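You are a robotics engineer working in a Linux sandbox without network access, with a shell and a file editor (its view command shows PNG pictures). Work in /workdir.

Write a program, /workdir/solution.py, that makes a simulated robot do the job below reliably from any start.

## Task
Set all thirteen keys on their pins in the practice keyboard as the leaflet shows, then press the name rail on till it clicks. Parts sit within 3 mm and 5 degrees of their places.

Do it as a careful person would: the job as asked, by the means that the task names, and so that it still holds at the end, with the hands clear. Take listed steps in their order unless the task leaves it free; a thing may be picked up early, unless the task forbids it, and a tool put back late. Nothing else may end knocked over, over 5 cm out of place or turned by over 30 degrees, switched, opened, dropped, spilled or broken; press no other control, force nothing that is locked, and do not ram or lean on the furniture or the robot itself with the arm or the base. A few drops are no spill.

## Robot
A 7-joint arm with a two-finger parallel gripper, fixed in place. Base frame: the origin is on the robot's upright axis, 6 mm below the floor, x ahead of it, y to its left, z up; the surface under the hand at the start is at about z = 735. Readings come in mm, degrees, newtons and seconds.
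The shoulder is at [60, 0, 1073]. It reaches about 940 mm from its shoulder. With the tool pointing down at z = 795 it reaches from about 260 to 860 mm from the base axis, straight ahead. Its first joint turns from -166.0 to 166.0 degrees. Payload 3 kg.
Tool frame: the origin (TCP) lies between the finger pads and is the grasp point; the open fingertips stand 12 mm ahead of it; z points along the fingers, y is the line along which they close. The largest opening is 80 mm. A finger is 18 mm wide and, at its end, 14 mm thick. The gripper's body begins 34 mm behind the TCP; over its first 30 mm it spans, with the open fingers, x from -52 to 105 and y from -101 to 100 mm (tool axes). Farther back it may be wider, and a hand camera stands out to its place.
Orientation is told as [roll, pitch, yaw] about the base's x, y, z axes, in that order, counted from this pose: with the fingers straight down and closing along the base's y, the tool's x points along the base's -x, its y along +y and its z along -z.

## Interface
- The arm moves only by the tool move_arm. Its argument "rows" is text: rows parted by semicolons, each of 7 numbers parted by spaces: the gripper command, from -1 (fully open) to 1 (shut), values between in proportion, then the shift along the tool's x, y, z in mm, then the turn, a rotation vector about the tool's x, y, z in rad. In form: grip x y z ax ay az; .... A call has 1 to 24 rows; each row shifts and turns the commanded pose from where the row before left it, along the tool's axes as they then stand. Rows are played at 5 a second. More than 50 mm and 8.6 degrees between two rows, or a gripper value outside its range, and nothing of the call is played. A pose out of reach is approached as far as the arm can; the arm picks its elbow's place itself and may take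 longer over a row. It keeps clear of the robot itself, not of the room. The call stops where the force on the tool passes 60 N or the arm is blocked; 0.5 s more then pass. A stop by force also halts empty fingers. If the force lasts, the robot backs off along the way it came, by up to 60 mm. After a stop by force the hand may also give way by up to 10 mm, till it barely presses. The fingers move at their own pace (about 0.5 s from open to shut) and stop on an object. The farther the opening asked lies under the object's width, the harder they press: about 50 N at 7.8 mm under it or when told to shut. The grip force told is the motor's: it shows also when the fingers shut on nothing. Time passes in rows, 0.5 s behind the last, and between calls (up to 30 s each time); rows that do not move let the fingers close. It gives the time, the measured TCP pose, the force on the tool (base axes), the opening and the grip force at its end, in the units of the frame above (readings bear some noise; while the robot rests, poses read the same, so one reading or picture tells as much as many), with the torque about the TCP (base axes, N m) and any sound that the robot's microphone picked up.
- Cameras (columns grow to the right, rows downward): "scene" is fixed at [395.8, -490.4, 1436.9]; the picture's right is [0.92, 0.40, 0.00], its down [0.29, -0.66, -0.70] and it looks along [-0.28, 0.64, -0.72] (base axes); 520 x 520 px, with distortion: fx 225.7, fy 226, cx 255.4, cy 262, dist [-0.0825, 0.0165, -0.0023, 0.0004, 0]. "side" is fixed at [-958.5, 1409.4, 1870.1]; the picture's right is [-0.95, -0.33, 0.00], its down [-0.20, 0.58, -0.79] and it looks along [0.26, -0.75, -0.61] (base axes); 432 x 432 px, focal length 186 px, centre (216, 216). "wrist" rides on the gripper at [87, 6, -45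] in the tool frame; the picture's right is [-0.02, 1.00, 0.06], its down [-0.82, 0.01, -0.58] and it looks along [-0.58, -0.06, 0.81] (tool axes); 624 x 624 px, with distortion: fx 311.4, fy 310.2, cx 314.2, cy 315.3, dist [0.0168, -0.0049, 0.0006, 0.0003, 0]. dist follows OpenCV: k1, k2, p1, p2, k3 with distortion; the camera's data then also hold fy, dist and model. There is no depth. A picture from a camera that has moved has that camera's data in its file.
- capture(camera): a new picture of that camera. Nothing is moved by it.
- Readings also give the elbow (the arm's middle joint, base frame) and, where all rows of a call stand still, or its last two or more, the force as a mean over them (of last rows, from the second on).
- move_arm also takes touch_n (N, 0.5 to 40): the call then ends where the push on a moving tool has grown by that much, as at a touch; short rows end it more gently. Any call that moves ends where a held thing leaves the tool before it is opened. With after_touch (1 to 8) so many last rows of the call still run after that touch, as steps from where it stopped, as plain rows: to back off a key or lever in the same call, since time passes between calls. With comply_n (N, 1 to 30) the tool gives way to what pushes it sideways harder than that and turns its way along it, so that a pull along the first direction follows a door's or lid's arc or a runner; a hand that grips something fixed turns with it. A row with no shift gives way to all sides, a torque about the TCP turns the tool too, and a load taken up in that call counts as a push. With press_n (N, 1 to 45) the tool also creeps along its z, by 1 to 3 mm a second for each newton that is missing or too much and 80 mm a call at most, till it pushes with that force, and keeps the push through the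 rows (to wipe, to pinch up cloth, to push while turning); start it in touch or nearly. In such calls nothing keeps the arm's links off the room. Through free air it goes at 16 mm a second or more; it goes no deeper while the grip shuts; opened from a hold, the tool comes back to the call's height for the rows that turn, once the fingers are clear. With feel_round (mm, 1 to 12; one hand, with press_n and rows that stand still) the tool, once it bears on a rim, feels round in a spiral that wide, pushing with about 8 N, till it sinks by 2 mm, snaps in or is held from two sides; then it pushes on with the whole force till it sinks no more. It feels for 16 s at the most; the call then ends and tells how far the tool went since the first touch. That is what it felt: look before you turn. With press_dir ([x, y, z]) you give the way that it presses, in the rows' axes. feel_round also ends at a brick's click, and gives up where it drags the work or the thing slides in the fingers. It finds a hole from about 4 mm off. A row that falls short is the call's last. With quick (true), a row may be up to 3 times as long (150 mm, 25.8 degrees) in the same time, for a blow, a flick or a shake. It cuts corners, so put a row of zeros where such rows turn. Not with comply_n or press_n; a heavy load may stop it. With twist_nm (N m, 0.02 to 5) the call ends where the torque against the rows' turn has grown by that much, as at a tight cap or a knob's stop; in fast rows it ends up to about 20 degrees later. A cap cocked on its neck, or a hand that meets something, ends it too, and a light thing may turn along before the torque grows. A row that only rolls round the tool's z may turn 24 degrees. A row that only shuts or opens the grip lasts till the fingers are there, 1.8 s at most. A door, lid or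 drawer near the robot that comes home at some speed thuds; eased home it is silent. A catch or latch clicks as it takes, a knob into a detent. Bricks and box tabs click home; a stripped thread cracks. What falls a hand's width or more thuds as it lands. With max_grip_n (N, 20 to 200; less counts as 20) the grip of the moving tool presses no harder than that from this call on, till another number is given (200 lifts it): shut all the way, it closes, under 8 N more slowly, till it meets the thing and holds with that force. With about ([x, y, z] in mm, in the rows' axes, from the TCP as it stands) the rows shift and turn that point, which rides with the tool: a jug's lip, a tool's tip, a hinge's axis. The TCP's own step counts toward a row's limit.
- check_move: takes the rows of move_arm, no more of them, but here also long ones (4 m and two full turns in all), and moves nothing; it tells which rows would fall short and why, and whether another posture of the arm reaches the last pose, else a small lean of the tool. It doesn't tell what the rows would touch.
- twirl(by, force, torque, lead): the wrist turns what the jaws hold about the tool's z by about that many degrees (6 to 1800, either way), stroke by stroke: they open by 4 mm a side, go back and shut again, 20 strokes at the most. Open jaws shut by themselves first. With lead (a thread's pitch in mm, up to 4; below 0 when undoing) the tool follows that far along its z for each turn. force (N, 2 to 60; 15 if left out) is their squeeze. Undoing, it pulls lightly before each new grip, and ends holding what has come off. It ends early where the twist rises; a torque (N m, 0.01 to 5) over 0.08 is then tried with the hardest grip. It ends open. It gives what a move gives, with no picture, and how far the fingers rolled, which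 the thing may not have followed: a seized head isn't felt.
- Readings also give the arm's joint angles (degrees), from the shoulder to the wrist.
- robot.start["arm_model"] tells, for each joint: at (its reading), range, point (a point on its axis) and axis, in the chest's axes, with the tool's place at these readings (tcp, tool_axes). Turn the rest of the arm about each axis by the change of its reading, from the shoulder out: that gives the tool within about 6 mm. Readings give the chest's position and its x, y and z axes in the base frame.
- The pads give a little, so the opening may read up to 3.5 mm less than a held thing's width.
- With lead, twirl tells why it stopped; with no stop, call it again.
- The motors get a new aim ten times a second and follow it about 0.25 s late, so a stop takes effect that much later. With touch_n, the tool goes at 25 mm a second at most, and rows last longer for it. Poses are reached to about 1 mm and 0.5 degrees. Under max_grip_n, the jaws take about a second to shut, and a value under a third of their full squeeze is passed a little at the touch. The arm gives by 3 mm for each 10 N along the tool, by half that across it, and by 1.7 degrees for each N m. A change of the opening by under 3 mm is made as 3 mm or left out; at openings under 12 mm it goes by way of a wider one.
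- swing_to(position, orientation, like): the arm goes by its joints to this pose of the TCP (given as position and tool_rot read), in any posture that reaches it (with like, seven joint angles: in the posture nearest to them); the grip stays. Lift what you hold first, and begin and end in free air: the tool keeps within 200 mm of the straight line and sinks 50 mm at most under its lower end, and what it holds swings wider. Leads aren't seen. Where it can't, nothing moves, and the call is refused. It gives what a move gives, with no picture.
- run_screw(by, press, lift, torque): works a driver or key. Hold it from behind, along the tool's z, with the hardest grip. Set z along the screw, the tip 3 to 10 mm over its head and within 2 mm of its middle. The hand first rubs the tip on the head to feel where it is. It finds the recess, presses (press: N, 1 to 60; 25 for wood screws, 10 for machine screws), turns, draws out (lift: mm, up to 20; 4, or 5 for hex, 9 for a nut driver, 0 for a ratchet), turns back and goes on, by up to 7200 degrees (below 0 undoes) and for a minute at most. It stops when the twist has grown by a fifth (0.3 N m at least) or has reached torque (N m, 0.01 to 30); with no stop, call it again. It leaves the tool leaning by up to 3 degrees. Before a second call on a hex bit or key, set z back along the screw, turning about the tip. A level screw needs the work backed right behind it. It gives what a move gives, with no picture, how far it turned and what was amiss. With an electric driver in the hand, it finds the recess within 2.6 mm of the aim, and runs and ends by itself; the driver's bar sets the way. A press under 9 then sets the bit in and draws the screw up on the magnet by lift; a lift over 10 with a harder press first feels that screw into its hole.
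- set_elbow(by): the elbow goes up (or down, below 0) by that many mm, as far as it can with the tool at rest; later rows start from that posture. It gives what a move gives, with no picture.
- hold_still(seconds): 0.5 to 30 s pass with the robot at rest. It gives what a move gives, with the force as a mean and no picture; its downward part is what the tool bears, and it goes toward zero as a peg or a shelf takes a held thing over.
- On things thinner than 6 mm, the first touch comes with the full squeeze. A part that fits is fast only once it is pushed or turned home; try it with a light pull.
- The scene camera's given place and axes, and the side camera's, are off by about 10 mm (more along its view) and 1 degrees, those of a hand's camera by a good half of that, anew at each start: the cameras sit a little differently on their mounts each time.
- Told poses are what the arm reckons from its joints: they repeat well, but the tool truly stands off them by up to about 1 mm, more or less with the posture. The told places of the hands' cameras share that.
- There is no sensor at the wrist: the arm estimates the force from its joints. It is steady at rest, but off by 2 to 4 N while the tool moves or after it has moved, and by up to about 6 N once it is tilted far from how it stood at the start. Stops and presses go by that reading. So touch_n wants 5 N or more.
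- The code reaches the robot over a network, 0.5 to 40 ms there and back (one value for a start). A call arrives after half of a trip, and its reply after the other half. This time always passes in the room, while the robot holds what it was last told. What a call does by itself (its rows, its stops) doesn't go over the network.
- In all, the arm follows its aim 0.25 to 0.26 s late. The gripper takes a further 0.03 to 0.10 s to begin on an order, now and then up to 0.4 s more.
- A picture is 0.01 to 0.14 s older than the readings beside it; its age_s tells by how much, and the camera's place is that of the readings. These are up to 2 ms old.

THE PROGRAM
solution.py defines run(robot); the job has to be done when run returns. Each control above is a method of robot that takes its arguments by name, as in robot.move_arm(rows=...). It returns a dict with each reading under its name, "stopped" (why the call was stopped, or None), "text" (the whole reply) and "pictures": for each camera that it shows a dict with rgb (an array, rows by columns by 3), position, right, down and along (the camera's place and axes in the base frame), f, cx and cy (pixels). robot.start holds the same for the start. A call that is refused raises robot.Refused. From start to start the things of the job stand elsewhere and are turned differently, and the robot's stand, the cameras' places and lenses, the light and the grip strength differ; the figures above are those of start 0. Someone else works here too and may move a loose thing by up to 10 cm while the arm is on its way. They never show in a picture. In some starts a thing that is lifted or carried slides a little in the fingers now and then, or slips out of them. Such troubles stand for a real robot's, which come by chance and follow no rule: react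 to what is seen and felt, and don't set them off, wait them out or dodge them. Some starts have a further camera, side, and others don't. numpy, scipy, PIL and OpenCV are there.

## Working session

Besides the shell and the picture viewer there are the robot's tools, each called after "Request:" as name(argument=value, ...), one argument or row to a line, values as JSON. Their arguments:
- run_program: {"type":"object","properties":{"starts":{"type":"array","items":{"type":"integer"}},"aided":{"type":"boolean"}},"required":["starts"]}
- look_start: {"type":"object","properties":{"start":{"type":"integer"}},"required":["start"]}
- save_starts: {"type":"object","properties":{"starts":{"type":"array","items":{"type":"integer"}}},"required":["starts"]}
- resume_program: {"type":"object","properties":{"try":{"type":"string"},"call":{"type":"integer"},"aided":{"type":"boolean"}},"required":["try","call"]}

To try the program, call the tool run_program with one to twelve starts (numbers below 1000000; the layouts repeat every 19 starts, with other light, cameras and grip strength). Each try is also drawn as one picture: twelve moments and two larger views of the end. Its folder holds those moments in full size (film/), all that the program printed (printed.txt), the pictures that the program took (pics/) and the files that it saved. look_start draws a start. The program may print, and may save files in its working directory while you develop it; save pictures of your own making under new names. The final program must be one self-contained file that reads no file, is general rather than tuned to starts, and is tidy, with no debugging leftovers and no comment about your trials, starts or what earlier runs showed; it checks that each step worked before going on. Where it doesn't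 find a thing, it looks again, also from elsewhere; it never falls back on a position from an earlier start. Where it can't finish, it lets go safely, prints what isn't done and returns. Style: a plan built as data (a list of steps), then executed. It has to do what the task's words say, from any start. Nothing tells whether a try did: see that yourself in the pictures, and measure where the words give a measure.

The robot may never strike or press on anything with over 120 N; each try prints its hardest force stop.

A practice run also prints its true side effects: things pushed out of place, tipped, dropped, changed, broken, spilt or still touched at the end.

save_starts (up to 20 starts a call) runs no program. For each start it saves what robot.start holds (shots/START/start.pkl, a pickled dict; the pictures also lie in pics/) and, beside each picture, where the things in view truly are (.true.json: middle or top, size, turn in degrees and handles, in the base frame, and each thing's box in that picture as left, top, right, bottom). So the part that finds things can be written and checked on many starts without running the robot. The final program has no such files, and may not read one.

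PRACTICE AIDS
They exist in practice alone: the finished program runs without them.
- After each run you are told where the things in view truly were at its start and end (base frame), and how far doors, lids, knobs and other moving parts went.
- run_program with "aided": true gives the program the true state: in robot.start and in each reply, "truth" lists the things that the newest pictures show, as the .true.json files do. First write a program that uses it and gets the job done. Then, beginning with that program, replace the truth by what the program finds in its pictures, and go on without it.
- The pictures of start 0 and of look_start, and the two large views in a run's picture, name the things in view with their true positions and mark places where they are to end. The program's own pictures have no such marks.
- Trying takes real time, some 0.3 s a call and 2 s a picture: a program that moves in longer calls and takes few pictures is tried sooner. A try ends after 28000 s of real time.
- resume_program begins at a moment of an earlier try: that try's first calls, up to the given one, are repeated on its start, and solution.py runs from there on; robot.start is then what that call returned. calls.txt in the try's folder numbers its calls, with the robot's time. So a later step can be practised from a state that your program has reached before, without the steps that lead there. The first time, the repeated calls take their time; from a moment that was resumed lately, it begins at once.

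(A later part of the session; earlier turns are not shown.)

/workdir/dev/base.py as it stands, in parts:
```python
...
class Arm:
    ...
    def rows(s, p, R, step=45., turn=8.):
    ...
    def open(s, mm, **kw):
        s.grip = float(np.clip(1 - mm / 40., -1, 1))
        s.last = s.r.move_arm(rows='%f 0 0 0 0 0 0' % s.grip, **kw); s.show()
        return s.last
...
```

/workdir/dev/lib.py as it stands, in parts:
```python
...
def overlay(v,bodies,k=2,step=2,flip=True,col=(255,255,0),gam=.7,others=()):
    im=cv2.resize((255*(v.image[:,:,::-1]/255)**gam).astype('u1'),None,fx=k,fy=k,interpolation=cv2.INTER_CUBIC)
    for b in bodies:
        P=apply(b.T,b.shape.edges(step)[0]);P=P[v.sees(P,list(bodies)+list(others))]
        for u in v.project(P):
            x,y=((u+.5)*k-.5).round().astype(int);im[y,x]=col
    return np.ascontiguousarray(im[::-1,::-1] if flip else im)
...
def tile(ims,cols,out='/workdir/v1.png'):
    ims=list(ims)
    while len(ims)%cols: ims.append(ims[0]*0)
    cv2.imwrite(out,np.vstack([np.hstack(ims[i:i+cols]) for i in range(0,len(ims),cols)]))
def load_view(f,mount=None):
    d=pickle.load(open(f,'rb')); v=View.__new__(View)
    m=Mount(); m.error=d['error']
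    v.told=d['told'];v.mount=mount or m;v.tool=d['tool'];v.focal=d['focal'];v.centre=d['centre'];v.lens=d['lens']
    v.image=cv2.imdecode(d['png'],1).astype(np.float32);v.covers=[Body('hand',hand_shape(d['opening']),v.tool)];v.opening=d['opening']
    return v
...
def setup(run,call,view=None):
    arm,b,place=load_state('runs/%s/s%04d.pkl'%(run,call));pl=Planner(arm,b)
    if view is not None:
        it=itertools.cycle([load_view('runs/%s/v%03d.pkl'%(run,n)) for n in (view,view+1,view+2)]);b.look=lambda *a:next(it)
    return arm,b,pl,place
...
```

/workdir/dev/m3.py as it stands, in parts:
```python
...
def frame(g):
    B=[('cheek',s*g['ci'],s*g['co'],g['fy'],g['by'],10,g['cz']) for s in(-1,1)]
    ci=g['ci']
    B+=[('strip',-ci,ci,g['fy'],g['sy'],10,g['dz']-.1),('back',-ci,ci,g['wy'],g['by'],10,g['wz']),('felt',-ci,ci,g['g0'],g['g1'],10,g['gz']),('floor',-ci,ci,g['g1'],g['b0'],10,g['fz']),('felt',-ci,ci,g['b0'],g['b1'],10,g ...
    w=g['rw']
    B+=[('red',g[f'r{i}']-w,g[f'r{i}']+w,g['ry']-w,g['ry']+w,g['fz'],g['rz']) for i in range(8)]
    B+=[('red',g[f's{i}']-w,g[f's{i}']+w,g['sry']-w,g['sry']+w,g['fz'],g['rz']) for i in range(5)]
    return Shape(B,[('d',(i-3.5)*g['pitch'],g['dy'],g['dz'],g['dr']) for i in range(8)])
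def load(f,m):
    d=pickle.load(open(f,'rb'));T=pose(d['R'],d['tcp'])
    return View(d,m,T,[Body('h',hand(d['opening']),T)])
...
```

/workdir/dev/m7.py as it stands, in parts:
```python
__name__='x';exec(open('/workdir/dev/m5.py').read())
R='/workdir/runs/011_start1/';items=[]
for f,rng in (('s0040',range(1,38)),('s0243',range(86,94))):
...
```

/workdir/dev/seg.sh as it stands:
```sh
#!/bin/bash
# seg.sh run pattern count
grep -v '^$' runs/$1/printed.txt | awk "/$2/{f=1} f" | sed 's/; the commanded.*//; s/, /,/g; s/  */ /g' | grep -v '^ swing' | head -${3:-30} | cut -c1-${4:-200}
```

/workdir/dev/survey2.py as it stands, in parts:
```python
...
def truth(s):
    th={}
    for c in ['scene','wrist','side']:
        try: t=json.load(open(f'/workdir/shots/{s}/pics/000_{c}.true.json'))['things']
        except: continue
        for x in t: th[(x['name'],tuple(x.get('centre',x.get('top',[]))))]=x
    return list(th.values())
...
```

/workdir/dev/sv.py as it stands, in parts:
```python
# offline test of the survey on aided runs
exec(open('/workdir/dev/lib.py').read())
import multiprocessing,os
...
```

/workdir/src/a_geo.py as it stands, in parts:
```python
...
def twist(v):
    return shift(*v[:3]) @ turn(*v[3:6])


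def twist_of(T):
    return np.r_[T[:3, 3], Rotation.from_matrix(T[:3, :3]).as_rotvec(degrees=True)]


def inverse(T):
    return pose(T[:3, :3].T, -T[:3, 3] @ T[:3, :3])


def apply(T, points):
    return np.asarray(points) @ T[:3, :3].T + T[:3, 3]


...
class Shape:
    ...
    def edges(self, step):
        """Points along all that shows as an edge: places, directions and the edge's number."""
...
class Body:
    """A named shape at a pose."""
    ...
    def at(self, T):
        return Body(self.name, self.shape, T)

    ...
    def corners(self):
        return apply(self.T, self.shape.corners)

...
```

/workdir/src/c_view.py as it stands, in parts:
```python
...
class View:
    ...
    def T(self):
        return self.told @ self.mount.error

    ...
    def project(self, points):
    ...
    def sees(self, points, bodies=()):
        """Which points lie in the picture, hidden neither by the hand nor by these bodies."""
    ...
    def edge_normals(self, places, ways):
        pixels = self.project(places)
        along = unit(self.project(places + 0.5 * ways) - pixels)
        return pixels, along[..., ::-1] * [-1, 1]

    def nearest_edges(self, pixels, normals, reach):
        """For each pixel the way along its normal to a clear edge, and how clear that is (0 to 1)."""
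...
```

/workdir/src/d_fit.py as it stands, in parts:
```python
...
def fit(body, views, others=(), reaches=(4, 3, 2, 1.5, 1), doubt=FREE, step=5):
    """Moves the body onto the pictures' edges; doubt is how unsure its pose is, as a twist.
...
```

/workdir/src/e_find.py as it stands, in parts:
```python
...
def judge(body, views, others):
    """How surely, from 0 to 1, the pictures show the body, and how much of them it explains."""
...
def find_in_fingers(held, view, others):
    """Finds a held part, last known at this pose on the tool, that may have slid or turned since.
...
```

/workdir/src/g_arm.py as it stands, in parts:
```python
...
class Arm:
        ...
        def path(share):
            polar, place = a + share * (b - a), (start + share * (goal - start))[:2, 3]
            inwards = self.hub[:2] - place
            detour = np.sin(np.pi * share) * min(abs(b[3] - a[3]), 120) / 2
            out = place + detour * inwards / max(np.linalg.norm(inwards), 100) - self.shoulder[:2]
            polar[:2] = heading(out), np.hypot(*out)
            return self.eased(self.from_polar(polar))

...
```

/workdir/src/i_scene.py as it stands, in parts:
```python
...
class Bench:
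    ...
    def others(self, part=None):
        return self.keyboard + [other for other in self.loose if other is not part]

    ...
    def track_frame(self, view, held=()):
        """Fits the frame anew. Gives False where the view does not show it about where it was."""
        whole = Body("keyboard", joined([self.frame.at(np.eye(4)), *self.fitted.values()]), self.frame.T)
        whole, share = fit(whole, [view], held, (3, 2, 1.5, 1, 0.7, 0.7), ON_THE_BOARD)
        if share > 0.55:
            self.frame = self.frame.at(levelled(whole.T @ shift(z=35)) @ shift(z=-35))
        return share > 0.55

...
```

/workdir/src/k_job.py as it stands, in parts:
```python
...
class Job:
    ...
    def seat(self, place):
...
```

```bash
cd /workdir && dev/seg.sh 020_start31 'view 135' 22; cat > /tmp/a.py <<'E'
exec(open('dev/lib.py').read())
r='020_start31'
arm,b,pl,place=setup(r,526)
p=[p for p in b.loose if p.name=='sharp'][0]
ims=[]
for n in (127,134,136,137):
    v=load_view('runs/%s/v%03d.pkl'%(r,n))
    im=overlay(v,[p] if n<135 else [],k=2,gam=.55)
    ims.append(cv2.resize(im,None,fx=.6,fy=.6,interpolation=cv2.INTER_AREA))
tile(ims,2)
E
python3 /tmp/a.py
```

```text
 [view 135]
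glance_at_held True [-0.54 -0.07 0.8 0.63 -0.19 0.25] sure 0.65 (2.9s)
track_frame True [ 0.05 0.1 0.1 0. 0. -0.04] share 0.74
 . t825.3 n3 [320.7,366.1,845.3] err [-0.1,-0.5,0.7,0.1,0.0,0.1] F [0.4,-0.1,-0.1] op 9.7 34.1 J [54,13,-1,136,8,44,12] 
 [view 136]
glance_at_held True [-0.28 -0.05 0.58 0.83 0.19 0.18] sure 0.61 (2.7s)
track_frame True [0.24 0.14 0.1 0. 0. 0.06] share 0.81
 . t831.0 n9 {'touch_n': 10} [320.2,365.9,822.7] err [1.0,-0.1,-0.0,-0.0,-0.1,-0.1] F [-1.1,0.0,-0.3] op 9.7 33.9 J [54,16,-1,137,9,40,11] 
 [view 137]
glance_at_held True [ 2.51 -0.03 2.28 0.77 -12.56 -0.02] sure 0.56 (5.8s)
track_frame True [-0.29 0.12 0.02 0. 0. 0.04] share 0.85
 . t836.0 n4 [320.4,366.7,853.6] err [0.6,0.5,-1.1,-0.0,-0.1,-0.1] F [-0.1,0.6,-0.9] op 9.7 33.6 J [54,12,-1,137,8,44,12] 
 . t837.3 n2 [324.7,369.6,845.1] err [0.4,0.2,0.5,0.0,0.0,-0.2] F [-1.3,-0.1,-1.0] op 9.7 33.9 J [52,19,0,126,10,60,10] 
 [view 138]
glance_at_held True [-0.5 -0.08 0.84 0.88 -0.1 0.03] sure 0.63 (2.6s)
track_frame True [ 0.09 0.22 -0.07 0. 0. 0.02] share 0.79
 . t843.1 n10 {'touch_n': 10} [321.0,366.7,822.7] err [0.2,-0.1,-0.3,0.1,0.2,-0.1] F [-0.2,0.7,-0.4] op 9.7 33.8 J [53,16,0,136,9,41,11] 
 [view 139]
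glance_at_held True [ 5.57 0.27 -2.09 0.77 -12.23 0.25] sure 0.60 (2.8s)
track_frame True [-0.1 -0.21 -0.06 0. 0. -0.03] share 0.86
 . t847.8 n4 [320.8,366.4,852.1] err [0.4,-0.2,0.4,0.1,0.2,0.0] F [-1.0,0.9,-1.4] op 9.7 34.2 J [53,12,0,136,8,45,12] 
 . t849.1 n2 [326.4,369.4,840.5] err [0.2,-0.1,-0.5,-0.1,-0.0,0.1] F [0.1,-0.3,1.3] op 9.7 33.9 J [51,20,0,126,10,59,10] 
```

View /workdir/v1.png

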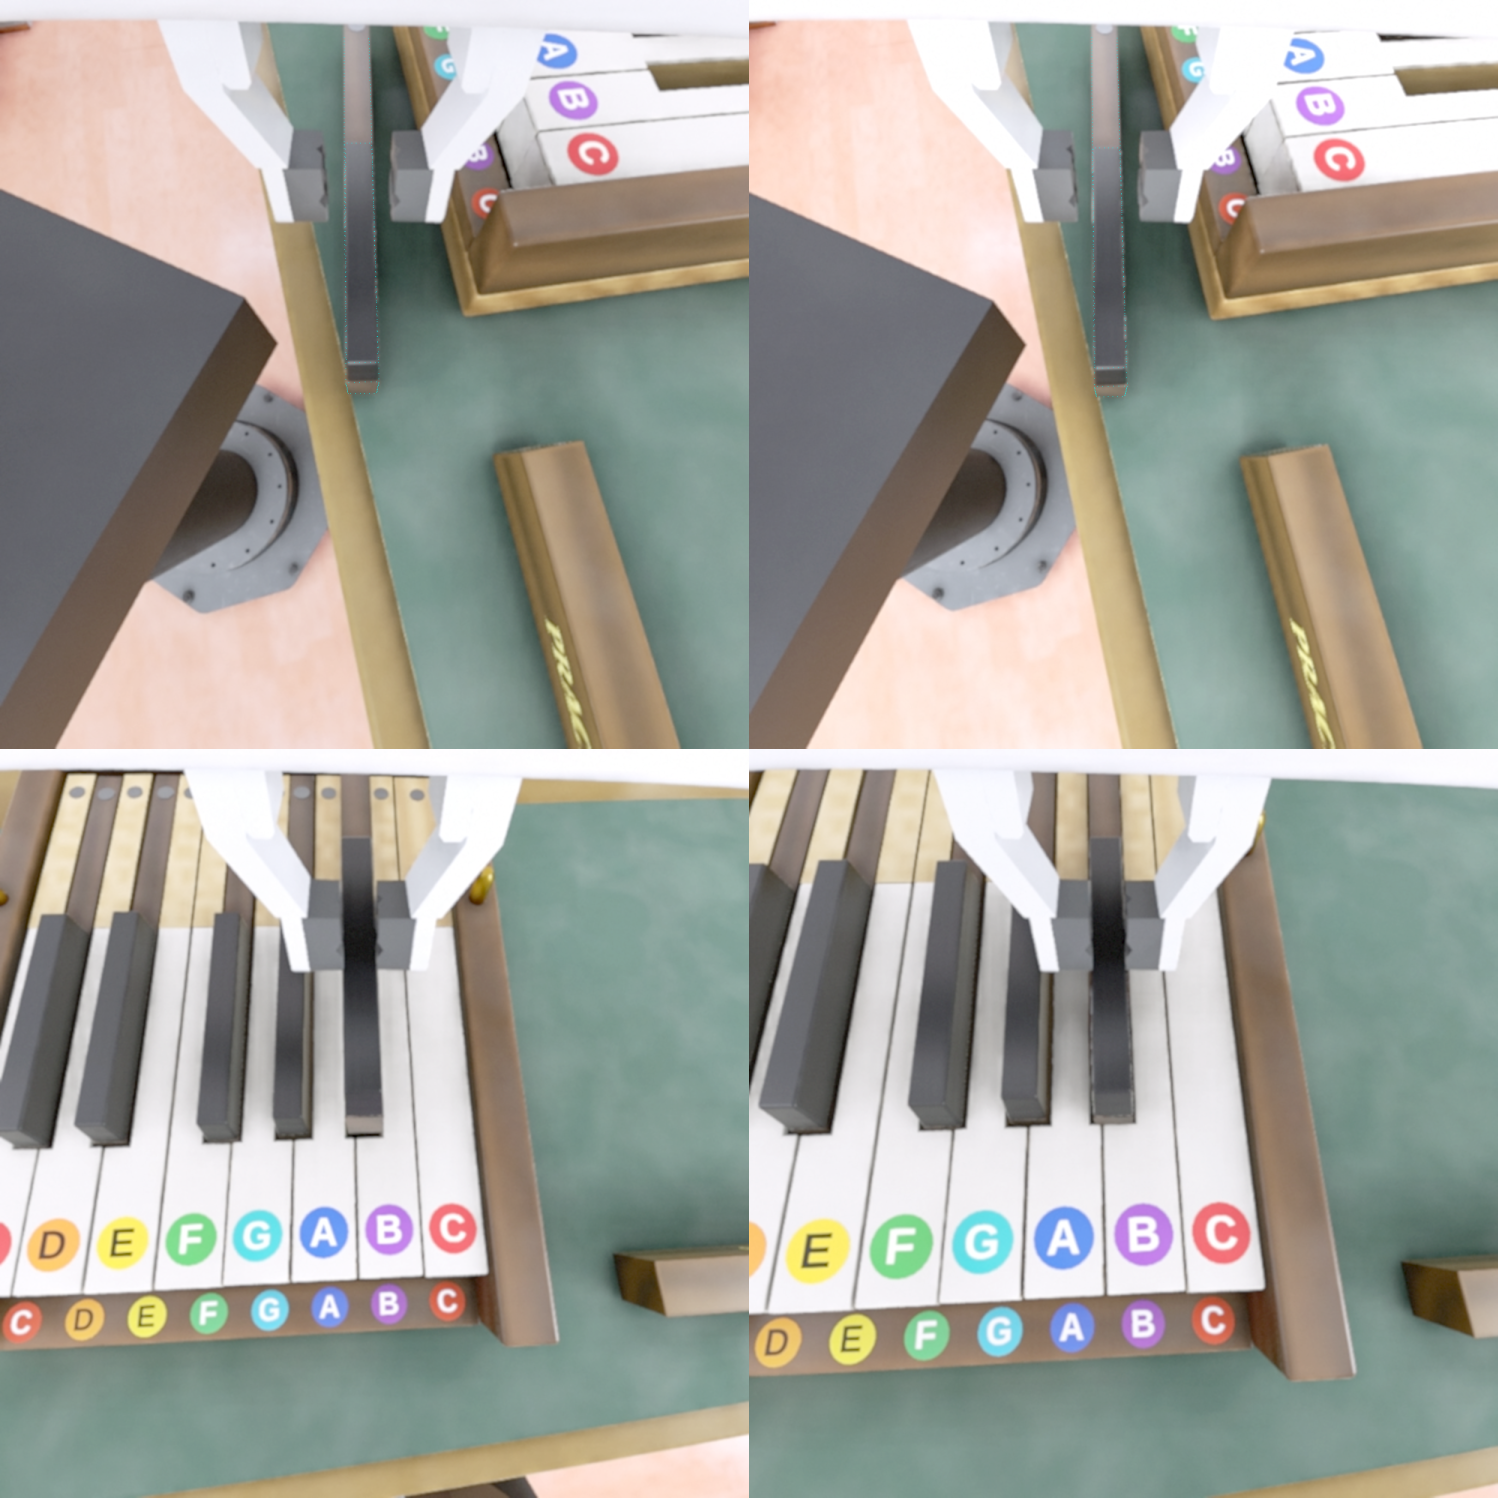

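```bash
cd /workdir && grep -E 'track sharp|glance_at_held False' runs/020_start42/printed.txt | tail -32 | awk '{printf "%s %s; ", $3, $NF}'; echo; cat > /tmp/a.py <<'E'
exec(open('dev/lib.py').read())
def per_edge(body,view,others):
    places, ways, num = body.shape.edges(4)
    P,W=apply(body.T, places), ways @ body.T[:3, :3].T
    seen=view.sees(P,[body,*others])
    slack = np.maximum(0.5 * view.focal[0] / np.linalg.norm(P - view.eye, axis=1), 1)
    g,c=view.nearest_edges(*view.edge_normals(P,W),2*slack)
    for k in np.unique(num[seen]):
        m=seen&(num==k); print(k,places[m].mean(0).round(1),ways[m][0].round(),m.sum(),'of',(num==k).sum(),'gap %.1f clear %.2f hit %.2f slack %.1f'%(g[m].mean(),c[m].mean(),(c*np.exp(-.5*(g/slack)**2))[m].mean(),slack[m].mean()))
def crop(v,p,k=3,gam=.5):
    im=overlay(v,[p],k=k,gam=gam,flip=False,step=4)
    u=v.project(apply(p.T,[0,-40,10]))
    x=int(u[0]*k); 
    return np.ascontiguousarray(im[240*k:624*k,x-40*k:x+40*k][::-1,::-1])
ims=[]
for r,c,n in (('020_start31',526,127),('020_start42',715,180),('020_start42',715,181)):
    arm,b,pl,place=setup(r,c)
    p=[p for p in b.loose if p.name=='sharp'][0]
    v=load_view('runs/%s/v%03d.pkl'%(r,n))
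    level = np.abs(p.T[2, :3]);doubt = np.r_[4 - 3.3 * level, 0.4 + 2 * level]
    q=fit(p,[v],b.others(p),doubt=doubt)[0]
    print(r,n,twist_of(inverse(p.T)@q.T),judge(q,[v],b.others(p)))
    per_edge(q,v,b.others(p)); ims.append(crop(v,q))
tile(ims,3)
E
python3 /tmp/a.py
```

```text
True 0.53; True 0.65; True 0.54; True 0.51; [ (2.4s); True 0.67; True 0.56; True 0.55; [-0.34 (2.7s); True 0.66; True 0.56; True 0.52; True 0.57; False 0.35; True 0.56; False 0.34; True 0.56; False 0.36; True 0.62; True 0.57; False 0.38; True 0.57; False 0.36; True 0.56; False 0.36; True 0.63; True 0.54; False 0.36; True 0.56; False 0.35; True 0.58; True 0.43; 
020_start31 127 [ 0.38 -0.13  0.11  0.08  0.04  0.21] (0.401237359078929, 64.22146972056741)
0 [  0.  -91.3 -16.5] [1. 0. 0.] 3 of 3 gap 0.0 clear 0.46 hit 0.46 slack 1.0
1 [  0.  -91.3   4.9] [1. 0. 0.] 3 of 3 gap -1.3 clear 0.91 hit 0.49 slack 1.2
6 [-5.8 -7.9  4.9] [0. 1. 0.] 42 of 46 gap -0.0 clear 0.82 hit 0.64 slack 1.0
7 [ 5.8 -7.9  4.9] [0. 1. 0.] 42 of 46 gap 0.0 clear 0.84 hit 0.80 slack 1.0
8 [ -5.8 -91.3  -5.8] [0. 0. 1.] 6 of 6 gap -0.8 clear 0.31 hit 0.17 slack 1.1
10 [  5.8 -91.3  -5.8] [0. 0. 1.] 6 of 6 gap -1.1 clear 0.42 hit 0.25 slack 1.1
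12 [  0.  -87.4  16.4] [1. 0. 0.] 3 of 3 gap 1.1 clear 0.94 hit 0.65 slack 1.3
13 [ 0.  -0.3 16.4] [1. 0. 0.] 3 of 3 gap 0.1 clear 0.19 hit 0.19 slack 1.0
14 [ -5.1 -43.8  16.4] [0. 1. 0.] 22 of 22 gap -0.2 clear 0.73 hit 0.61 slack 1.1
15 [  5.1 -43.8  16.4] [0. 1. 0.] 22 of 22 gap 0.2 clear 0.78 hit 0.77 slack 1.1
020_start42 180 [-0.39  0.5  -0.21  0.08 -0.1  -0.3 ] (0.5630283586901745, 82.52605230862979)
6 [-5.9 -2.   4.9] [0. 1. 0.] 46 of 47 gap 0.1 clear 0.87 hit 0.81 slack 1.0
7 [ 5.9 -3.9  4.9] [0. 1. 0.] 45 of 47 gap 0.1 clear 0.72 hit 0.64 slack 1.0
12 [  0.  -88.3  16.6] [1. 0. 0.] 3 of 3 gap -0.2 clear 0.78 hit 0.76 slack 1.0
13 [ 0.  -0.3 16.6] [1. 0. 0.] 3 of 3 gap -0.1 clear 0.92 hit 0.91 slack 1.0
14 [ -5.1 -44.3  16.6] [0. 1. 0.] 22 of 22 gap -0.2 clear 0.81 hit 0.64 slack 1.0
15 [  5.1 -44.3  16.6] [0. 1. 0.] 22 of 22 gap 0.2 clear 0.59 hit 0.48 slack 1.0
16 [-0.  80.4  5.1] [-0.  1.  0.] 13 of 13 gap 0.4 clear 0.73 hit 0.66 slack 1.0
020_start42 181 [-0.26  1.1   0.12 -0.02 -0.04 -0.21] (0.38887542109233747, 47.031575185133526)
6 [ -5.9 -11.8   4.9] [0. 1. 0.] 41 of 47 gap 0.2 clear 0.82 hit 0.73 slack 1.3
7 [ 5.9 31.4  4.9] [0. 1. 0.] 19 of 47 gap 0.2 clear 0.62 hit 0.60 slack 1.5
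12 [  0.  -88.3  16.6] [1. 0. 0.] 3 of 3 gap 0.2 clear 0.20 hit 0.19 slack 1.0
13 [ 0.  -0.3 16.6] [1. 0. 0.] 3 of 3 gap -0.0 clear 0.89 hit 0.89 slack 1.5
14 [ -5.1 -44.3  16.6] [0. 1. 0.] 22 of 22 gap -0.0 clear 0.68 hit 0.56 slack 1.1
15 [  5.1 -44.3  16.6] [0. 1. 0.] 22 of 22 gap -0.1 clear 0.72 hit 0.65 slack 1.1
```

View /workdir/v1.png

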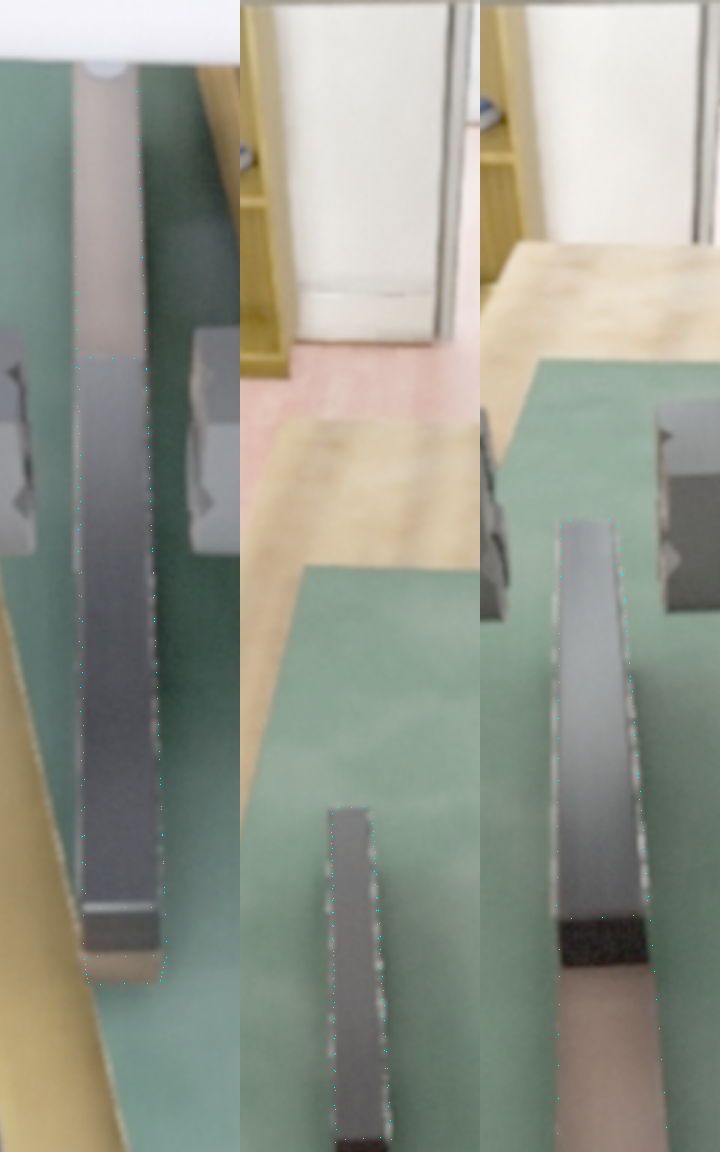

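```bash
cd /workdir && for r in runs/01[6-9]_* runs/020_*; do echo -n "$r: "; grep -E '^track .* False' $r/printed.txt | awk '{printf "%s %s; ", $2, $NF}'; echo; done | grep ';'; echo; cat runs/019_*/printed.txt runs/020_*/printed.txt | grep -E '^track .* True' | awk '{k=($2=="sharp"||$2=="rail")?$2:"nat"; h[k" "int($NF*20)/20]++} END{for(i in h) print i,h[i]}' | sort | tr '\n' ';'; echo;  cat runs/019_*/printed.txt runs/020_*/printed.txt | grep -E '^glance' | awk '{h[int($(NF-1)*20)/20]++} END{for(i in h) print i,h[i]}' | sort | tr '\n' ';'; ls dev; python3 -c "
import pickle
a=pickle.load(open('runs/020_start31/truth.pkl','rb'))
print(len(a)); 
for c,n,t in a:
    if n==137: print(c,n,[x for x in t if 'sharp' in x['name']][-1]); 
" | cut -c1-400
```

```text
runs/016_start3: sharp 0.29; 
runs/017_start0: F 0.21; F 0.23; F 0.23; F 0.23; F 0.21; F 0.17; F 0.22; F 0.17; F 0.23; F 0.22; F 0.16; F 0.23; F 0.21; F 0.24; F 0.17; F 0.22; 
runs/017_start21: sharp 0.42; sharp 0.14; 
runs/017_start25: E 0.30; E 0.00; E 0.06; E 0.24; E 0.24; E 0.00; E 0.00; E 0.05; E 0.00; E 0.06; E 0.25; E 0.00; E 0.00; E 0.06; E 0.00; E 0.30; 
runs/017_start26: C 0.08; 
runs/017_start27: F 0.33; F 0.12; F 0.25; F 0.31; F 0.30; F 0.28; F 0.10; F 0.21; F 0.27; F 0.20; F 0.29; F 0.30; F 0.35; F 0.33; F 0.28; F 0.20; 
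runs/017_start4: B 0.05; 
runs/019_start0: high 0.17; 
runs/019_start27: E 0.03; high 0.24; high 0.15; high 0.07; high 0.16; 
runs/019_start30: high 0.05; high 0.23; high 0.20; high 0.10; rail 0.03; 
runs/019_start33: high 0.27; 
runs/019_start34: G 0.02; high 0.22; rail 0.23; 
runs/019_start35: E 0.39; E 0.39; E 0.38; E 0.39; E 0.39; E 0.39; E 0.39; E 0.39; E 0.41; E 0.39; E 0.39; E 0.38; 
runs/019_start36: C 0.07; C 0.14; sharp 0.36; C 0.08; D 0.31; 
runs/019_start37: F 0.06; 
runs/020_start31: sharp 0.39; sharp 0.39; sharp 0.21; sharp 0.38; sharp 0.36; sharp 0.40; sharp 0.40; sharp 0.33; sharp 0.39; sharp 0.38; sharp 0.36; sharp 0.36; 
runs/020_start39: sharp 0.39; 
runs/020_start40: sharp 0.14; 
runs/020_start41: rail 0.38; rail 0.40; 
runs/020_start42: B 0.03; sharp 0.35; sharp 0.34; sharp 0.36; sharp 0.38; sharp 0.36; sharp 0.36; sharp 0.36; sharp 0.35; 

nat 0.4 11;nat 0.45 4;nat 0.5 33;nat 0.55 32;nat 0.6 24;nat 0.65 33;nat 0.7 162;nat 0.75 187;nat 0.8 23;nat 0.85 2;rail 0.4 1;rail 0.45 1;rail 0.5 4;rail 0.55 19;rail 0.6 44;rail 0.65 20;rail 0.7 24;rail 0.75 11;rail 0.8 3;sharp 0.4 8;sharp 0.45 24;sharp 0.5 45;sharp 0.55 83;sharp 0.6 104;sharp 0.65 84;sharp 0.7 41;sharp 0.75 22;sharp 0.8 1;
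0.15 1;0.2 3;0.25 5;0.35 5;0.4 18;0.45 33;0.5 87;0.55 173;0.6 243;0.65 212;0.7 140;0.75 37;0.8 1;base.py
build.sh
cal0.pkl
dbg.py
dbg2.py
e1.py
e2.py
e3.py
e4.py
ed.py
lib.py
log.sh
log2.py
m1.py
m2.py
m3.py
m4.py
m5.py
m6.py
m7.py
meas.py
mont.py
resume.py
seg.sh
survey2.py
sv.py
t1.py
t10.py
t11.py
t12.py
t13.py
t14.py
t2.py
t3.py
t4.py
t5.py
t6.py
t7.py
t8.py
t9.py
1150
543 137 {'name': 'sharp key', 'centre': [353.0, 388.0, 798.0], 'size': [12.0, 182.0, 33.0], 'yaw': -56.0, 'tilt': 0, 'foot_top_z': [782.0, 815.0]}
544 137 {'name': 'sharp key', 'centre': [353.0, 388.0, 798.0], 'size': [12.0, 182.0, 33.0], 'yaw': -56.0, 'tilt': 0, 'foot_top_z': [782.0, 815.0]}
```

```bash
cd /workdir && cat > dev/gl.py <<'E'
# dataset of glances: list of (run, state call, name, gripT, [views], [truths])
exec(open('/workdir/dev/lib.py').read())
import os
def glances(pats=('017_*','018_*','019_*','02*')):
    out=[]
    for r in sorted(sum([glob.glob('/workdir/runs/'+p) for p in pats],[])):
        if not os.path.exists(r+'/truth.pkl'): continue
        tr={}
        for c,n,t in pickle.load(open(r+'/truth.pkl','rb')): tr[n]=t   # the last entry with count n is the capture of view n
        for l in open(r+'/printed.txt'):
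            if l.startswith('ADVANCE'): call=int(l.split()[-3])
            elif l.startswith('PICK'):
                g=eval(l[l.index('grip')+5:l.index(' w ')]); cur=dict(run=r.split('/')[-1],call=call,name=l[5:l.index(' grip')],grip=twist(np.array(g)),views=[],truth=[]); out.append(cur)
            elif l.startswith('   [view'): n=int(l[9:-2])
            elif l.startswith('glance_at_held'): cur['views'].append(n); cur['truth'].append(tr.get(n))
    return [g for g in out if g['views']]
def err(body,t):
    if not t: return np.full(4,np.nan)
    x=min(t,key=lambda x:np.linalg.norm(np.array(x.get('centre',[0,0,0]))-body.place))
    return np.r_[(np.array(x['centre'])-body.place)@body.T[:3,:3], np.ptp(x['foot_top_z'])-np.ptp(body.corners[:,2])]
E
cat > /tmp/a.py <<'E'
exec(open('dev/gl.py').read())
from multiprocessing import Pool
cv2.setNumThreads(1)
def marks(held,view,others):
    body=held.at(view.tool@held.T)
    places, ways, _ = body.shape.edges(4)
    P,W=apply(body.T, places), ways @ body.T[:3, :3].T
    seen=view.sees(P,[body,*others])
    g,c=view.nearest_edges(*view.edge_normals(P,W),np.full(len(P),3.))
    return g,c*seen,seen,np.abs(ways[:,1])>.999
def one(g):
    try: arm,b,pl,place=setup(g['run'],g['call'])
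    except Exception: return []
    held=Body(g['name'],b.shapes[g['name']],inverse(g['grip'])); prev=None; rows=[]
    for n,t in zip(g['views'],g['truth']):
        v=load_view('runs/%s/v%03d.pkl'%(g['run'],n))
        doubt = (1, 4, 3, 3, 0.7, 0.5) if abs(held.T[1, 0]) > 0.5 else (3, 4, 1, 0.5, 0.7, 3)
        p0=fit(held.at(v.tool@held.T),[v],(),(1.5,1,.7,.5,.4),doubt,3)[0]; s0,e0=judge(p0,[v],b.keyboard)
        f,s=find_in_fingers(held,v,b.keyboard); p=f.at(v.tool@f.T); e=judge(p,[v],b.keyboard)[1]
        k=(np.nan,np.nan); sp=np.nan
        if prev:
            g0,c0,_,long=marks(held,prev[0],b.keyboard); g1,c1,seen,_=marks(held,v,b.keyboard); c0=c0*seen
            same=np.minimum(c0,c1)*np.exp(-.5*((g0-g1)/.8)**2); k=tuple((same*c0)[m].sum()/((c0**2)[m].sum()+1e-6) for m in (long,~long)); sp=prev[1]
        rows.append(dict(run=g['run'],name=g['name'],n=n,s0=s0,e0=e0,s=s,e=e,k=k,sp=sp,err0=err(p0,t),err=err(p,t),errf=err(held.at(v.tool@held.T),t),d=twist_of(inverse(p0.T)@p.T),d0=twist_of(inverse(v.tool@held.T)@p0.T)))
        good=lambda q:np.nan_to_num(np.linalg.norm(err(q,t)*[1,1,1,.4]))
        if good(p0)+1<good(p): f,s=p0.at(inverse(v.tool)@p0.T),s0
        if s>.3: held=f; prev=(v,s)
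    return rows
G=glances(); print(len(G),sum(len(g['views']) for g in G))
with Pool(2) as P: R=sum(P.map(one,G,1),[])
pickle.dump(R,open('/tmp/R.pkl','wb'))
E
OMP_NUM_THREADS=1 timeout 3000 python3 /tmp/a.py
```

```text
373 1202
Still running in the background as job /tmp/bash_jobs.1000/9b3c1b910cda (pid 6568).
```

```bash
cd /workdir && python3 - <<'E'
import glob,collections
H=collections.defaultdict(list)
for r in sorted(glob.glob('runs/019_*')+glob.glob('runs/020_*')):
    k=9
    for l in open(r+'/printed.txt'):
        if l.startswith('PICK'): k=0
        elif l.startswith('track ') and k<2:
            w=l.split(); H[(k,w[1] if w[1] in('sharp','rail') else 'nat')].append((float(w[-1]),r[5:].replace('_start','.'))); k+=1
            if 'False' in l: k=9
        elif l.startswith(('glance','take')): k=9
for k in sorted(H): print(k,len(H[k]),' '.join('%.2f(%s)'%x for x in sorted(set(H[k]))[:12]))
E
grep -n -B6 -A6 'passe\|force' runs/020_start55/printed.txt | cut -c1-220 | head -40
```

```text
(0, 'nat') 184 0.05(019.30) 0.07(019.27) 0.07(019.36) 0.08(019.36) 0.10(019.30) 0.14(019.36) 0.15(019.27) 0.16(019.27) 0.17(019.0) 0.20(019.30) 0.44(019.34) 0.44(019.36)
(0, 'rail') 36 0.38(020.41) 0.40(020.41) 0.44(020.41) 0.51(020.41) 0.54(020.35) 0.55(019.27) 0.55(020.42) 0.57(019.34) 0.57(020.47) 0.58(020.42) 0.59(020.41) 0.62(019.32)
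(0, 'sharp') 111 0.14(020.40) 0.44(020.41) 0.45(020.31) 0.45(020.41) 0.46(019.34) 0.46(020.31) 0.46(020.42) 0.47(020.31) 0.47(020.35) 0.48(019.27) 0.48(020.41) 0.49(020.35)
(1, 'nat') 173 0.02(019.34) 0.03(019.27) 0.03(020.42) 0.06(019.37) 0.22(019.34) 0.23(019.30) 0.27(019.33) 0.43(019.27) 0.44(019.36) 0.47(019.27) 0.51(019.0) 0.52(019.0)
(1, 'rail') 34 0.03(019.30) 0.49(020.35) 0.50(020.41) 0.54(020.41) 0.55(020.42) 0.56(020.42) 0.58(019.27) 0.59(020.42) 0.60(019.37) 0.60(020.35) 0.60(020.47) 0.61(019.0)
(1, 'sharp') 109 0.33(020.31) 0.34(020.42) 0.35(020.42) 0.36(020.31) 0.36(020.42) 0.38(020.31) 0.38(020.42) 0.39(020.31) 0.39(020.39) 0.40(020.31) 0.42(019.27) 0.42(020.31)
293-   [view 59]
294-track A True [-1.37  0.09 -0.04 -0.   -0.1   0.56] sure 0.81
295-      . t348.8 n0  [467.0, 362.5, 865.3] err [0.2, -0.1, 0.2, -0.0, 0.1, 0.1] F [-0.8, 0.1, 1.5] op 0.0 35.9 J [38, 18, 2, 128, -1, 33, -93]  
296-      . t349.9 n2  [466.9, 361.6, 787.2] err [-0.6, 0.4, 0.3, -0.0, -0.2, 0.2] F [-1.2, -0.5, 0.6] op 0.0 35.6 J [38, 28, 3, 127, -2, 24, -93]  
297-   [view 60]
298-track A True [ 0.03  0.02 -0.14  0.02  0.08 -0.01] sure 0.78
299:      . t353.1 n13 {'touch_n': 6} [467.4, 362.4, 767.7] err [-0.7, -0.5, -5.4, 0.1, -0.3, 0.2] F [-0.6, 0.6, 0.7] op 0.0 35.7 J [39, 31, 1, 126, -1, 22, -94] stopped in row 13: the force on the tool changed by as muc
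300-      . t356.6 n15 {'press_n': 8} [400.9, 290.1, 767.8] err [1.1, -1.8, -0.1, 0.3, 0.1, -0.2] F [2.2, 4.2, 5.2] op 0.0 35.6 J [37, 22, 2, 145, -2, 11, -94]  
301-      . t359.1 n0 {'press_n': 2} [399.3, 288.9, 767.9] err [0.8, 0.2, -0.2, -0.0, 0.1, -0.2] F [1.1, 2.7, 1.6] op 0.0 36.5 J [37, 22, 2, 145, -3, 11, -94]  
302-      . t360.6 n4  [398.4, 288.8, 796.2] err [-0.6, 0.7, 1.7, -0.0, -0.0, -0.1] F [-0.1, -1.3, 0.6] op 0.0 37.1 J [36, 17, 3, 146, -2, 15, -95]  
303-      . t365.5 n21  [308.8, 318.8, 956.3] err [-0.1, -0.2, -0.0, -0.2, 0.1, -0.2] F [1.7, -0.2, 1.5] op 80.0 0.1 J [43, -14, 8, 153, 3, 40, -205]  
304-      . t366.4 n1  [308.9, 318.8, 956.2] err [-0.1, -0.1, 0.1, -0.1, 0.1, -0.1] F [1.7, -0.2, 1.5] op 80.0 0.0 J [43, -14, 8, 153, 3, 40, -205]  
305-   [view 61]
--
603-track sharp True [ 0.06 -0.16 -0.08  0.16  0.06  0.15] sure 0.67
604-      . t671.0 n0  [215.9, 308.2, 867.8] err [-0.2, -0.1, 0.2, -0.1, -0.1, 0.1] F [2.3, 0.0, 0.1] op 19.4 0.0 J [54, -8, 9, 166, 4, 22, -66]  
605-      . t672.1 n2  [215.9, 307.0, 794.3] err [0.5, 0.7, 0.1, 0.1, 0.0, -0.1] F [0.1, 0.1, 1.8] op 19.4 0.0 J [53, 8, 7, 164, -6, 6, -58]  
606-   [view 116]
607-track sharp True [-0.    0.05  0.36 -0.17  0.08 -0.09] sure 0.64
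608-      . t673.9 n5 {'touch_n': 7} [217.0, 307.3, 773.3] err [1.0, -0.4, 0.1, 0.1, -0.2, -0.2] F [1.1, 0.6, -0.2] op 19.4 0.0 J [57, 14, 3, 163, -9, 2, -56]  
609:      . t674.7 n0  [217.6, 307.6, 773.4] err [1.1, -1.1, 0.0, 0.2, 0.1, -0.2] F [0.5, -0.7, 1.3] op 9.6 46.9 J [58, 14, 2, 163, -10, 2, -56] stopped in row 1: the force on the tool passed its limit at 60 N (the readi
610-      . t675.8 n3  [217.8, 308.0, 804.1] err [-0.2, -0.5, -0.7, -0.0, 0.0, 0.1] F [1.1, -2.0, -0.1] op 9.6 46.9 J [53, 6, 8, 164, -6, 8, -59]  {'stops so far': '1, the hardest at 60 N'}
611-      . t679.1 n13  [390.2, 424.4, 877.6] err [-0.5, 0.0, -0.6, -0.0, -0.1, -0.1] F [0.6, -0.9, -0.8] op 9.6 46.2 J [48, 15, 4, 130, -1, 34, 6]  {'stops so far': '1, the hardest at 60 N'}
612-      . t680.1 n1  [390.0, 424.4, 877.8] err [-0.4, 0.2, -0.8, -0.0, 0.0, -0.2] F [0.6, -1.2, -1.0] op 9.6 46.9 J [48, 15, 4, 130, -1, 34, 6]  {'stops so far': '1, the hardest at 60 N'}
613-   [view 117]
614-glance_at_held True [-0.53  0.01 -1.01 -1.8  -0.04 -0.03] sure 0.66 (2.5s)
615-track_frame True [ 0.04  0.05  0.02  0.    0.   -0.04] share 0.87
--
699-      . t761.4 n1  [369.0, 424.2, 889.1] err [0.4, 0.2, 0.3, 0.0, 0.0, 0.2] F [0.9, 0.6, 1.2] op 80.0 0.2 J [49, 12, 4, 132, -1, 34, -5]  {'stops so far': '1, the hardest at 60 N'}
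700-   [view 132]
701-track_frame True [-0.   -0.05  0.27  0.    0.   -0.02] share 0.88
702-inspect rail [-0.54  0.07  1.29  0.03  0.09 -0.12] sure 0.68 TRUE name rail d [1.17 0.85 0.97] tilt 0
703-      . t764.2 n2  [391.0, 496.3, 855.9] err [-0.3, -0.0, 0.2, 0.1, 0.2, -0.0] F [2.0, -0.2, 0.7] op 0.0 25.5 J [54, 26, 1, 117, -1, 37, 9]  {'stops so far': '1, the hardest at 60 N'}
704-      . t765.1 n1  [390.8, 496.1, 836.2] err [-0.0, -0.0, -0.1, 0.1, 0.2, -0.1] F [-0.1, 0.9, 0.7] op 0.0 25.9 J [54, 28, 1, 116, -1, 35, 10]  {'stops so far': '1, the hardest at 60 N'}
705:      . t766.9 n11 {'touch_n': 6} [390.6, 496.5, 828.5] err [-0.2, 0.4, -12.4, 0.1, 0.2, -0.0] F [0.3, 2.2, 2.5] op 0.0 26.5 J [54, 29, 1, 116, -1, 34, 10] stopped in row 6: the force on the tool changed by as much a
706-      . t769.4 n0 {'press_n': 20} [390.8, 497.0, 827.3] err [-0.5, 0.2, 1.2, -0.1, -0.3, -0.1] F [-2.1, -2.6, 19.4] op 0.0 26.0 J [54, 29, 1, 116, -1, 33, 10]  {'heard': 'snap', 'stops so far': '1, the hardest at 60 
707-      . t771.9 n0 {'press_n': 2} [390.4, 496.6, 827.3] err [0.1, 0.2, 1.2, -0.1, -0.2, -0.1] F [0.7, 2.2, 3.0] op 0.0 26.2 J [54, 29, 1, 117, -1, 33, 10]  {'stops so far': '1, the hardest at 60 N'}
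708-      . t773.2 n3  [390.3, 496.2, 856.3] err [0.4, -0.2, 1.0, 0.0, 0.0, 0.0] F [0.6, -1.0, 1.0] op 0.0 26.3 J [54, 25, 2, 117, -1, 36, 10]  {'stops so far': '1, the hardest at 60 N'}
709-press rail 0.0 [20, 32, 45] True (25.1s)
710-      . t774.3 n2  [321.9, 469.0, 889.4] err [-0.7, -0.7, 0.3, -0.2, -0.0, 0.1] F [0.0, 0.2, -0.4] op 80.0 0.1 J [59, 14, 1, 130, 0, 35, 27]  {'stops so far': '1, the hardest at 60 N'}
```

```bash
cd /workdir && dev/seg.sh 020_start40 'ADVANCE rail call 554' 50 170 | grep -v 'n[0-4] \[' | sed 's/ op .* J/ J/'; dev/seg.sh 020_start40 'ADVANCE rail call 691' 50 170 | grep -E 'PICK|glance|insert|inspect|touch_n.: 10'; grep -E 'take_stock' runs/020_start40/printed.txt | tail -3
```

```text
ADVANCE rail call 554 view 140
PICK rail grip [0.0,-45.0,12.6,-127.3,127.3,0.0] w 21.4 d 13.0 cost 0.0 op 30.4 polar [ 5. 475. 770. -107. 0. -0.] goal [-0.1,43.4,67.4,0.0,0.0,-89.9]
 . t871.5 n8 [532.8,41.5,865.0] err [0.0,0.1,-0.2,0.3,-0.0,-0.0] F [-0.4,-0.4,-2.0] J [4,9,0,142,0,28,106] 
 [view 140]
track rail True [-0.26 0.14 -0.2 0. 0.02 0.02] sure 0.71
 [view 141]
track rail True [ 0.29 0.32 -0.74 0.23 0.03 -0.02] sure 0.71
 . t876.7 n6 {'touch_n': 7} [533.1,40.5,769.3] err [-0.5,0.7,-0.7,-0.2,-0.1,-0.0] F [0.9,0.5,-0.6] J [8,24,-3,140,4,14,103] 
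 . t881.7 n11 [500.3,332.1,898.1] err [0.2,0.4,0.0,-0.1,0.0,-0.0] F [1.0,-0.3,-1.8] J [28,15,8,126,-3,38,111] 
 [view 142]
glance_at_held True [ 0.23 -0.26 -0.06 0.2 -0.34 0.23] sure 0.72 (4.9s)
track_frame True [ 0.25 0.66 -0.5 0. 0. -0.16] share 0.80
 [view 143]
glance_at_held True [ 0.32 -0.46 0.43 0.49 0.25 0.45] sure 0.63 (4.3s)
track_frame True [-0.15 -0.16 0.09 0. 0. -0.07] share 0.85
 . t894.3 n11 {'touch_n': 10} [501.7,332.0,837.2] err [0.1,0.7,-14.1,0.1,-0.1,-0.1] F [-0.2,-1.0,-0.2] J [29,22,6,126,-6,30,112] stopped in row 9: the force 
 [view 144]
glance_at_held True [ 0.28 -0.47 0.43 0.53 0.33 0.38] sure 0.62 (3.5s)
track_frame True [ 0.07 0.17 -0.01 0. 0. 0.05] share 0.84
 [view 145]
glance_at_held True [ 0.22 -0.52 0.59 0.58 0.45 0.41] sure 0.64 (4.2s)
track_frame True [-0.03 -0.06 -0.21 0. 0. -0.05] share 0.85
 . t907.1 n12 {'touch_n': 10} [500.7,331.7,836.4] err [-0.0,-0.5,-13.3,0.2,-0.0,-0.1] F [-0.3,-0.4,1.1] J [30,22,6,127,-6,30,112] stopped in row 10: the forc
 [view 146]
glance_at_held True [ 0.32 -0.49 0.49 0.68 0.42 0.35] sure 0.61 (3.1s)
track_frame True [ 0.2 -0.06 0.26 0. 0. 0.02] share 0.85
 [view 147]
glance_at_held True [ 0.21 -0.53 0.6 0.56 0.36 0.36] sure 0.64 (2.9s)
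track_frame True [-0.07 -0.03 0.07 0. 0. -0.01] share 0.85
 . t919.4 n11 {'touch_n': 10} [501.7,331.5,837.2] err [-0.4,1.1,-13.8,-0.2,0.1,0.3] F [0.6,-0.1,-0.4] J [30,22,6,127,-5,29,113] stopped in row 8: the force o
 [view 148]
glance_at_held True [ 0.28 -0.49 0.46 0.66 0.41 0.32] sure 0.61 (2.9s)
track_frame True [ 0.1 0.15 -0.16 0. 0. 0.02] share 0.85
 [view 149]
glance_at_held True [ 0.22 -0.52 0.53 0.58 0.4 0.33] sure 0.63 (3.0s)
track_frame True [-0.25 0.13 -0.01 0. 0. -0.03] share 0.85
 . t931.4 n11 {'touch_n': 10} [501.9,332.0,837.3] err [-0.1,0.0,-14.1,-0.2,0.1,-0.2] F [-0.5,0.3,0.6] J [30,22,6,127,-5,29,112] stopped in row 8: the force o
PICK rail grip [0.0,-45.0,12.6,-127.3,127.3,0.0] w 21.4 d 13.0 cost 0.0 op 30.4 polar [ 5. 476. 769. -107. 0. -0.] goal [0.4,44.3,66.8,-0.0,-0.0,-90.1]
glance_at_held True [-0.39 -0.25 -0.46 0.02 -0.48 0.23] sure 0.72 (3.0s)
glance_at_held True [-0.36 -0.3 -0.36 0.12 -0.35 0.28] sure 0.63 (2.7s)
 . t1157.5 n11 {'touch_n': 10} [499.9,332.2,834.4] err [0.5,-1.0,-12.0,0.4,-0.0,0.0] F [-2.7,-1.1,-2.1] op 20.7 60.5 J [32,23,4,126,-2,30,110] stopped in row 10: the forc
glance_at_held True [-0.31 -0.45 -0.01 0.49 0.16 0.35] sure 0.63 (2.9s)
glance_at_held True [-0.41 -0.5 0.17 0.41 0.24 0.4 ] sure 0.64 (3.0s)
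 . t1169.7 n11 {'touch_n': 10} [502.3,332.1,836.9] err [-0.6,0.9,-14.1,-0.3,0.1,0.1] F [-0.9,-0.2,3.0] op 20.7 60.1 J [32,22,3,127,-3,29,110] stopped in row 9: the force 
glance_at_held True [-0.4 -0.49 0.08 0.57 0.15 0.36] sure 0.62 (3.1s)
glance_at_held True [-0.39 -0.52 0.16 0.5 0.21 0.39] sure 0.64 (2.7s)
 . t1182.5 n12 {'touch_n': 10} [499.8,332.1,824.2] err [0.4,-1.0,-1.6,0.2,-0.1,0.1] F [-5.0,-1.4,2.3] op 20.7 60.5 J [33,24,3,126,-3,28,111] 
glance_at_held True [-0.29 -0.43 -0.15 0.61 -0.18 0.42] sure 0.62 (2.9s)
insert rail [ 1.47 -0.47 2.15 0.48 -0.3 -0.08]
take_stock missing [] [('rail', [294, -200, 9, -59, 74, 60]), ('sharp', [-34, -172, 16, 0, 0, 94])] (2.1s)
take_stock missing [] [('rail', [279, -39, 13, 0, 0, -120])] (0.1s)
take_stock missing [] [('rail', [279, -38, 13, 0, 0, -120])] (0.1s)
```

```bash
cd /workdir && cat > /tmp/b.py <<'E'
exec(open('dev/gl.py').read())
G=[g for g in glances(('020_start40',)) if g['name']=='rail' and g['call']==554][0]
arm,b,pl,place=setup(G['run'],G['call']); print('scale',b.scale)
held=Body('rail',b.shapes['rail'],inverse(G['grip']))
ims=[]
for n,t in list(zip(G['views'],G['truth']))[:9]:
    v=load_view('runs/%s/v%03d.pkl'%(G['run'],n))
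    p=fit(held.at(v.tool@held.T),[v],(),(1.5,1,.7,.5,.4),(1, 4, 3, 3, 0.7, 0.5),3)[0]; held=p.at(inverse(v.tool)@p.T)
    b.track_frame(v,[p])
    print(n,twist_of(inverse(b.seat('rail'))@p.T),p.place,[(x['centre'],x['yaw'],x['tilt']) for x in t if x['name'] in('name rail','key frame')],apply(b.frame.T,[0,0,35*b.scale]))
    if n in(143,144): ims.append(cv2.resize(overlay(v,[p]+b.keyboard,k=2,gam=.7,step=1.5),None,fx=.7,fy=.7,interpolation=cv2.INTER_AREA))
tile(ims,2)
E
python3 /tmp/b.py; grep -h 'insert rail' runs/019_*/printed.txt runs/020_*/printed.txt
```

```text
scale 0.9734954578184593
142 [ 0.54 -0.03 75.8   0.33 -0.04 -0.14] [514.5  288.88 885.78] [([473.0, 276.0, 777.0], -72.0, 0), ([514.0, 289.0, 886.0], -72.0, 0)] [474.36 275.54 776.88]
143 [-0.07 -0.05 28.8  -0.72 -0.25 -0.3 ] [514.89 289.14 838.87] [([473.0, 276.0, 777.0], -72.0, 0), ([515.0, 290.0, 839.0], -72.0, 1)] [474.17 275.64 776.98]
144 [-0.97  0.1  14.02 -0.16 -0.02  0.13] [515.96 289.28 824.09] [([473.0, 276.0, 777.0], -72.0, 0), ([516.0, 290.0, 825.0], -71.0, 0)] [474.34 275.62 776.97]
145 [-0.19  0.42 29.9  -0.11 -0.05  0.12] [515.26 288.72 839.75] [([473.0, 276.0, 777.0], -72.0, 0), ([516.0, 289.0, 841.0], -71.0, 0)] [474.27 275.63 776.76]
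146 [ 0.16  0.09 13.4   0.17 -0.21  0.16] [514.83 288.72 823.52] [([473.0, 276.0, 777.0], -72.0, 0), ([515.0, 289.0, 824.0], -71.0, 0)] [474.28 275.41 777.02]
147 [-0.42  0.6  30.46  0.05  0.44  0.17] [515.48 288.47 840.64] [([473.0, 276.0, 777.0], -72.0, 0), ([516.0, 289.0, 841.0], -71.0, 1)] [474.22 275.47 777.09]
148 [-0.32  0.42 14.14 -0.12  0.28 -0.3 ] [515.5  288.57 824.17] [([473.0, 276.0, 777.0], -72.0, 0), ([516.0, 289.0, 825.0], -72.0, 1)] [474.4  275.42 776.93]
149 [-1.    0.04 30.92  0.39  0.41  0.38] [516.08 289.39 840.93] [([473.0, 276.0, 777.0], -72.0, 0), ([516.0, 290.0, 841.0], -71.0, 1)] [474.44 275.7  776.91]
150 [-1.26  0.06 14.04 -0.12  0.23  0.2 ] [516.12 289.22 824.23] [([473.0, 276.0, 777.0], -72.0, 0), ([516.0, 290.0, 825.0], -71.0, 1)] [474.22 275.46 777.09]
insert rail [ 0.6  -0.52  1.8  -0.05  0.01 -0.03]
insert rail [   0.69   -0.1     1.83    0.6     0.01 -180.  ]
insert rail [ 0.68 -0.21  1.9   0.09 -0.33 -0.03]
insert rail [-0.26 -0.13  1.74 -0.01 -0.28 -0.04]
insert rail [0.33 0.19 0.8  0.25 0.05 0.03]
insert rail [ 0.85 -0.47  2.95  0.37  0.11  0.07]
insert rail [ 1.17 -0.16  2.86  0.5   0.02 -0.16]
insert rail [ 0.4  -0.03  2.06  0.02 -0.2  -0.12]
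insert rail [   0.51   -0.18    1.32    0.18    0.12 -179.98]
insert rail [  0.09  -0.68   1.87   0.68   0.23 179.88]
insert rail [ 1.47 -0.47  2.15  0.48 -0.3  -0.08]
insert rail [-0.2   0.23  1.41 -0.01  0.08  0.01]
insert rail [0.4  0.05 1.86 0.07 0.18 0.03]
insert rail [   0.17    0.17    1.71    0.43    0.18 -179.89]
insert rail [ 0.82  0.11  2.79  0.21 -0.01 -0.14]
```

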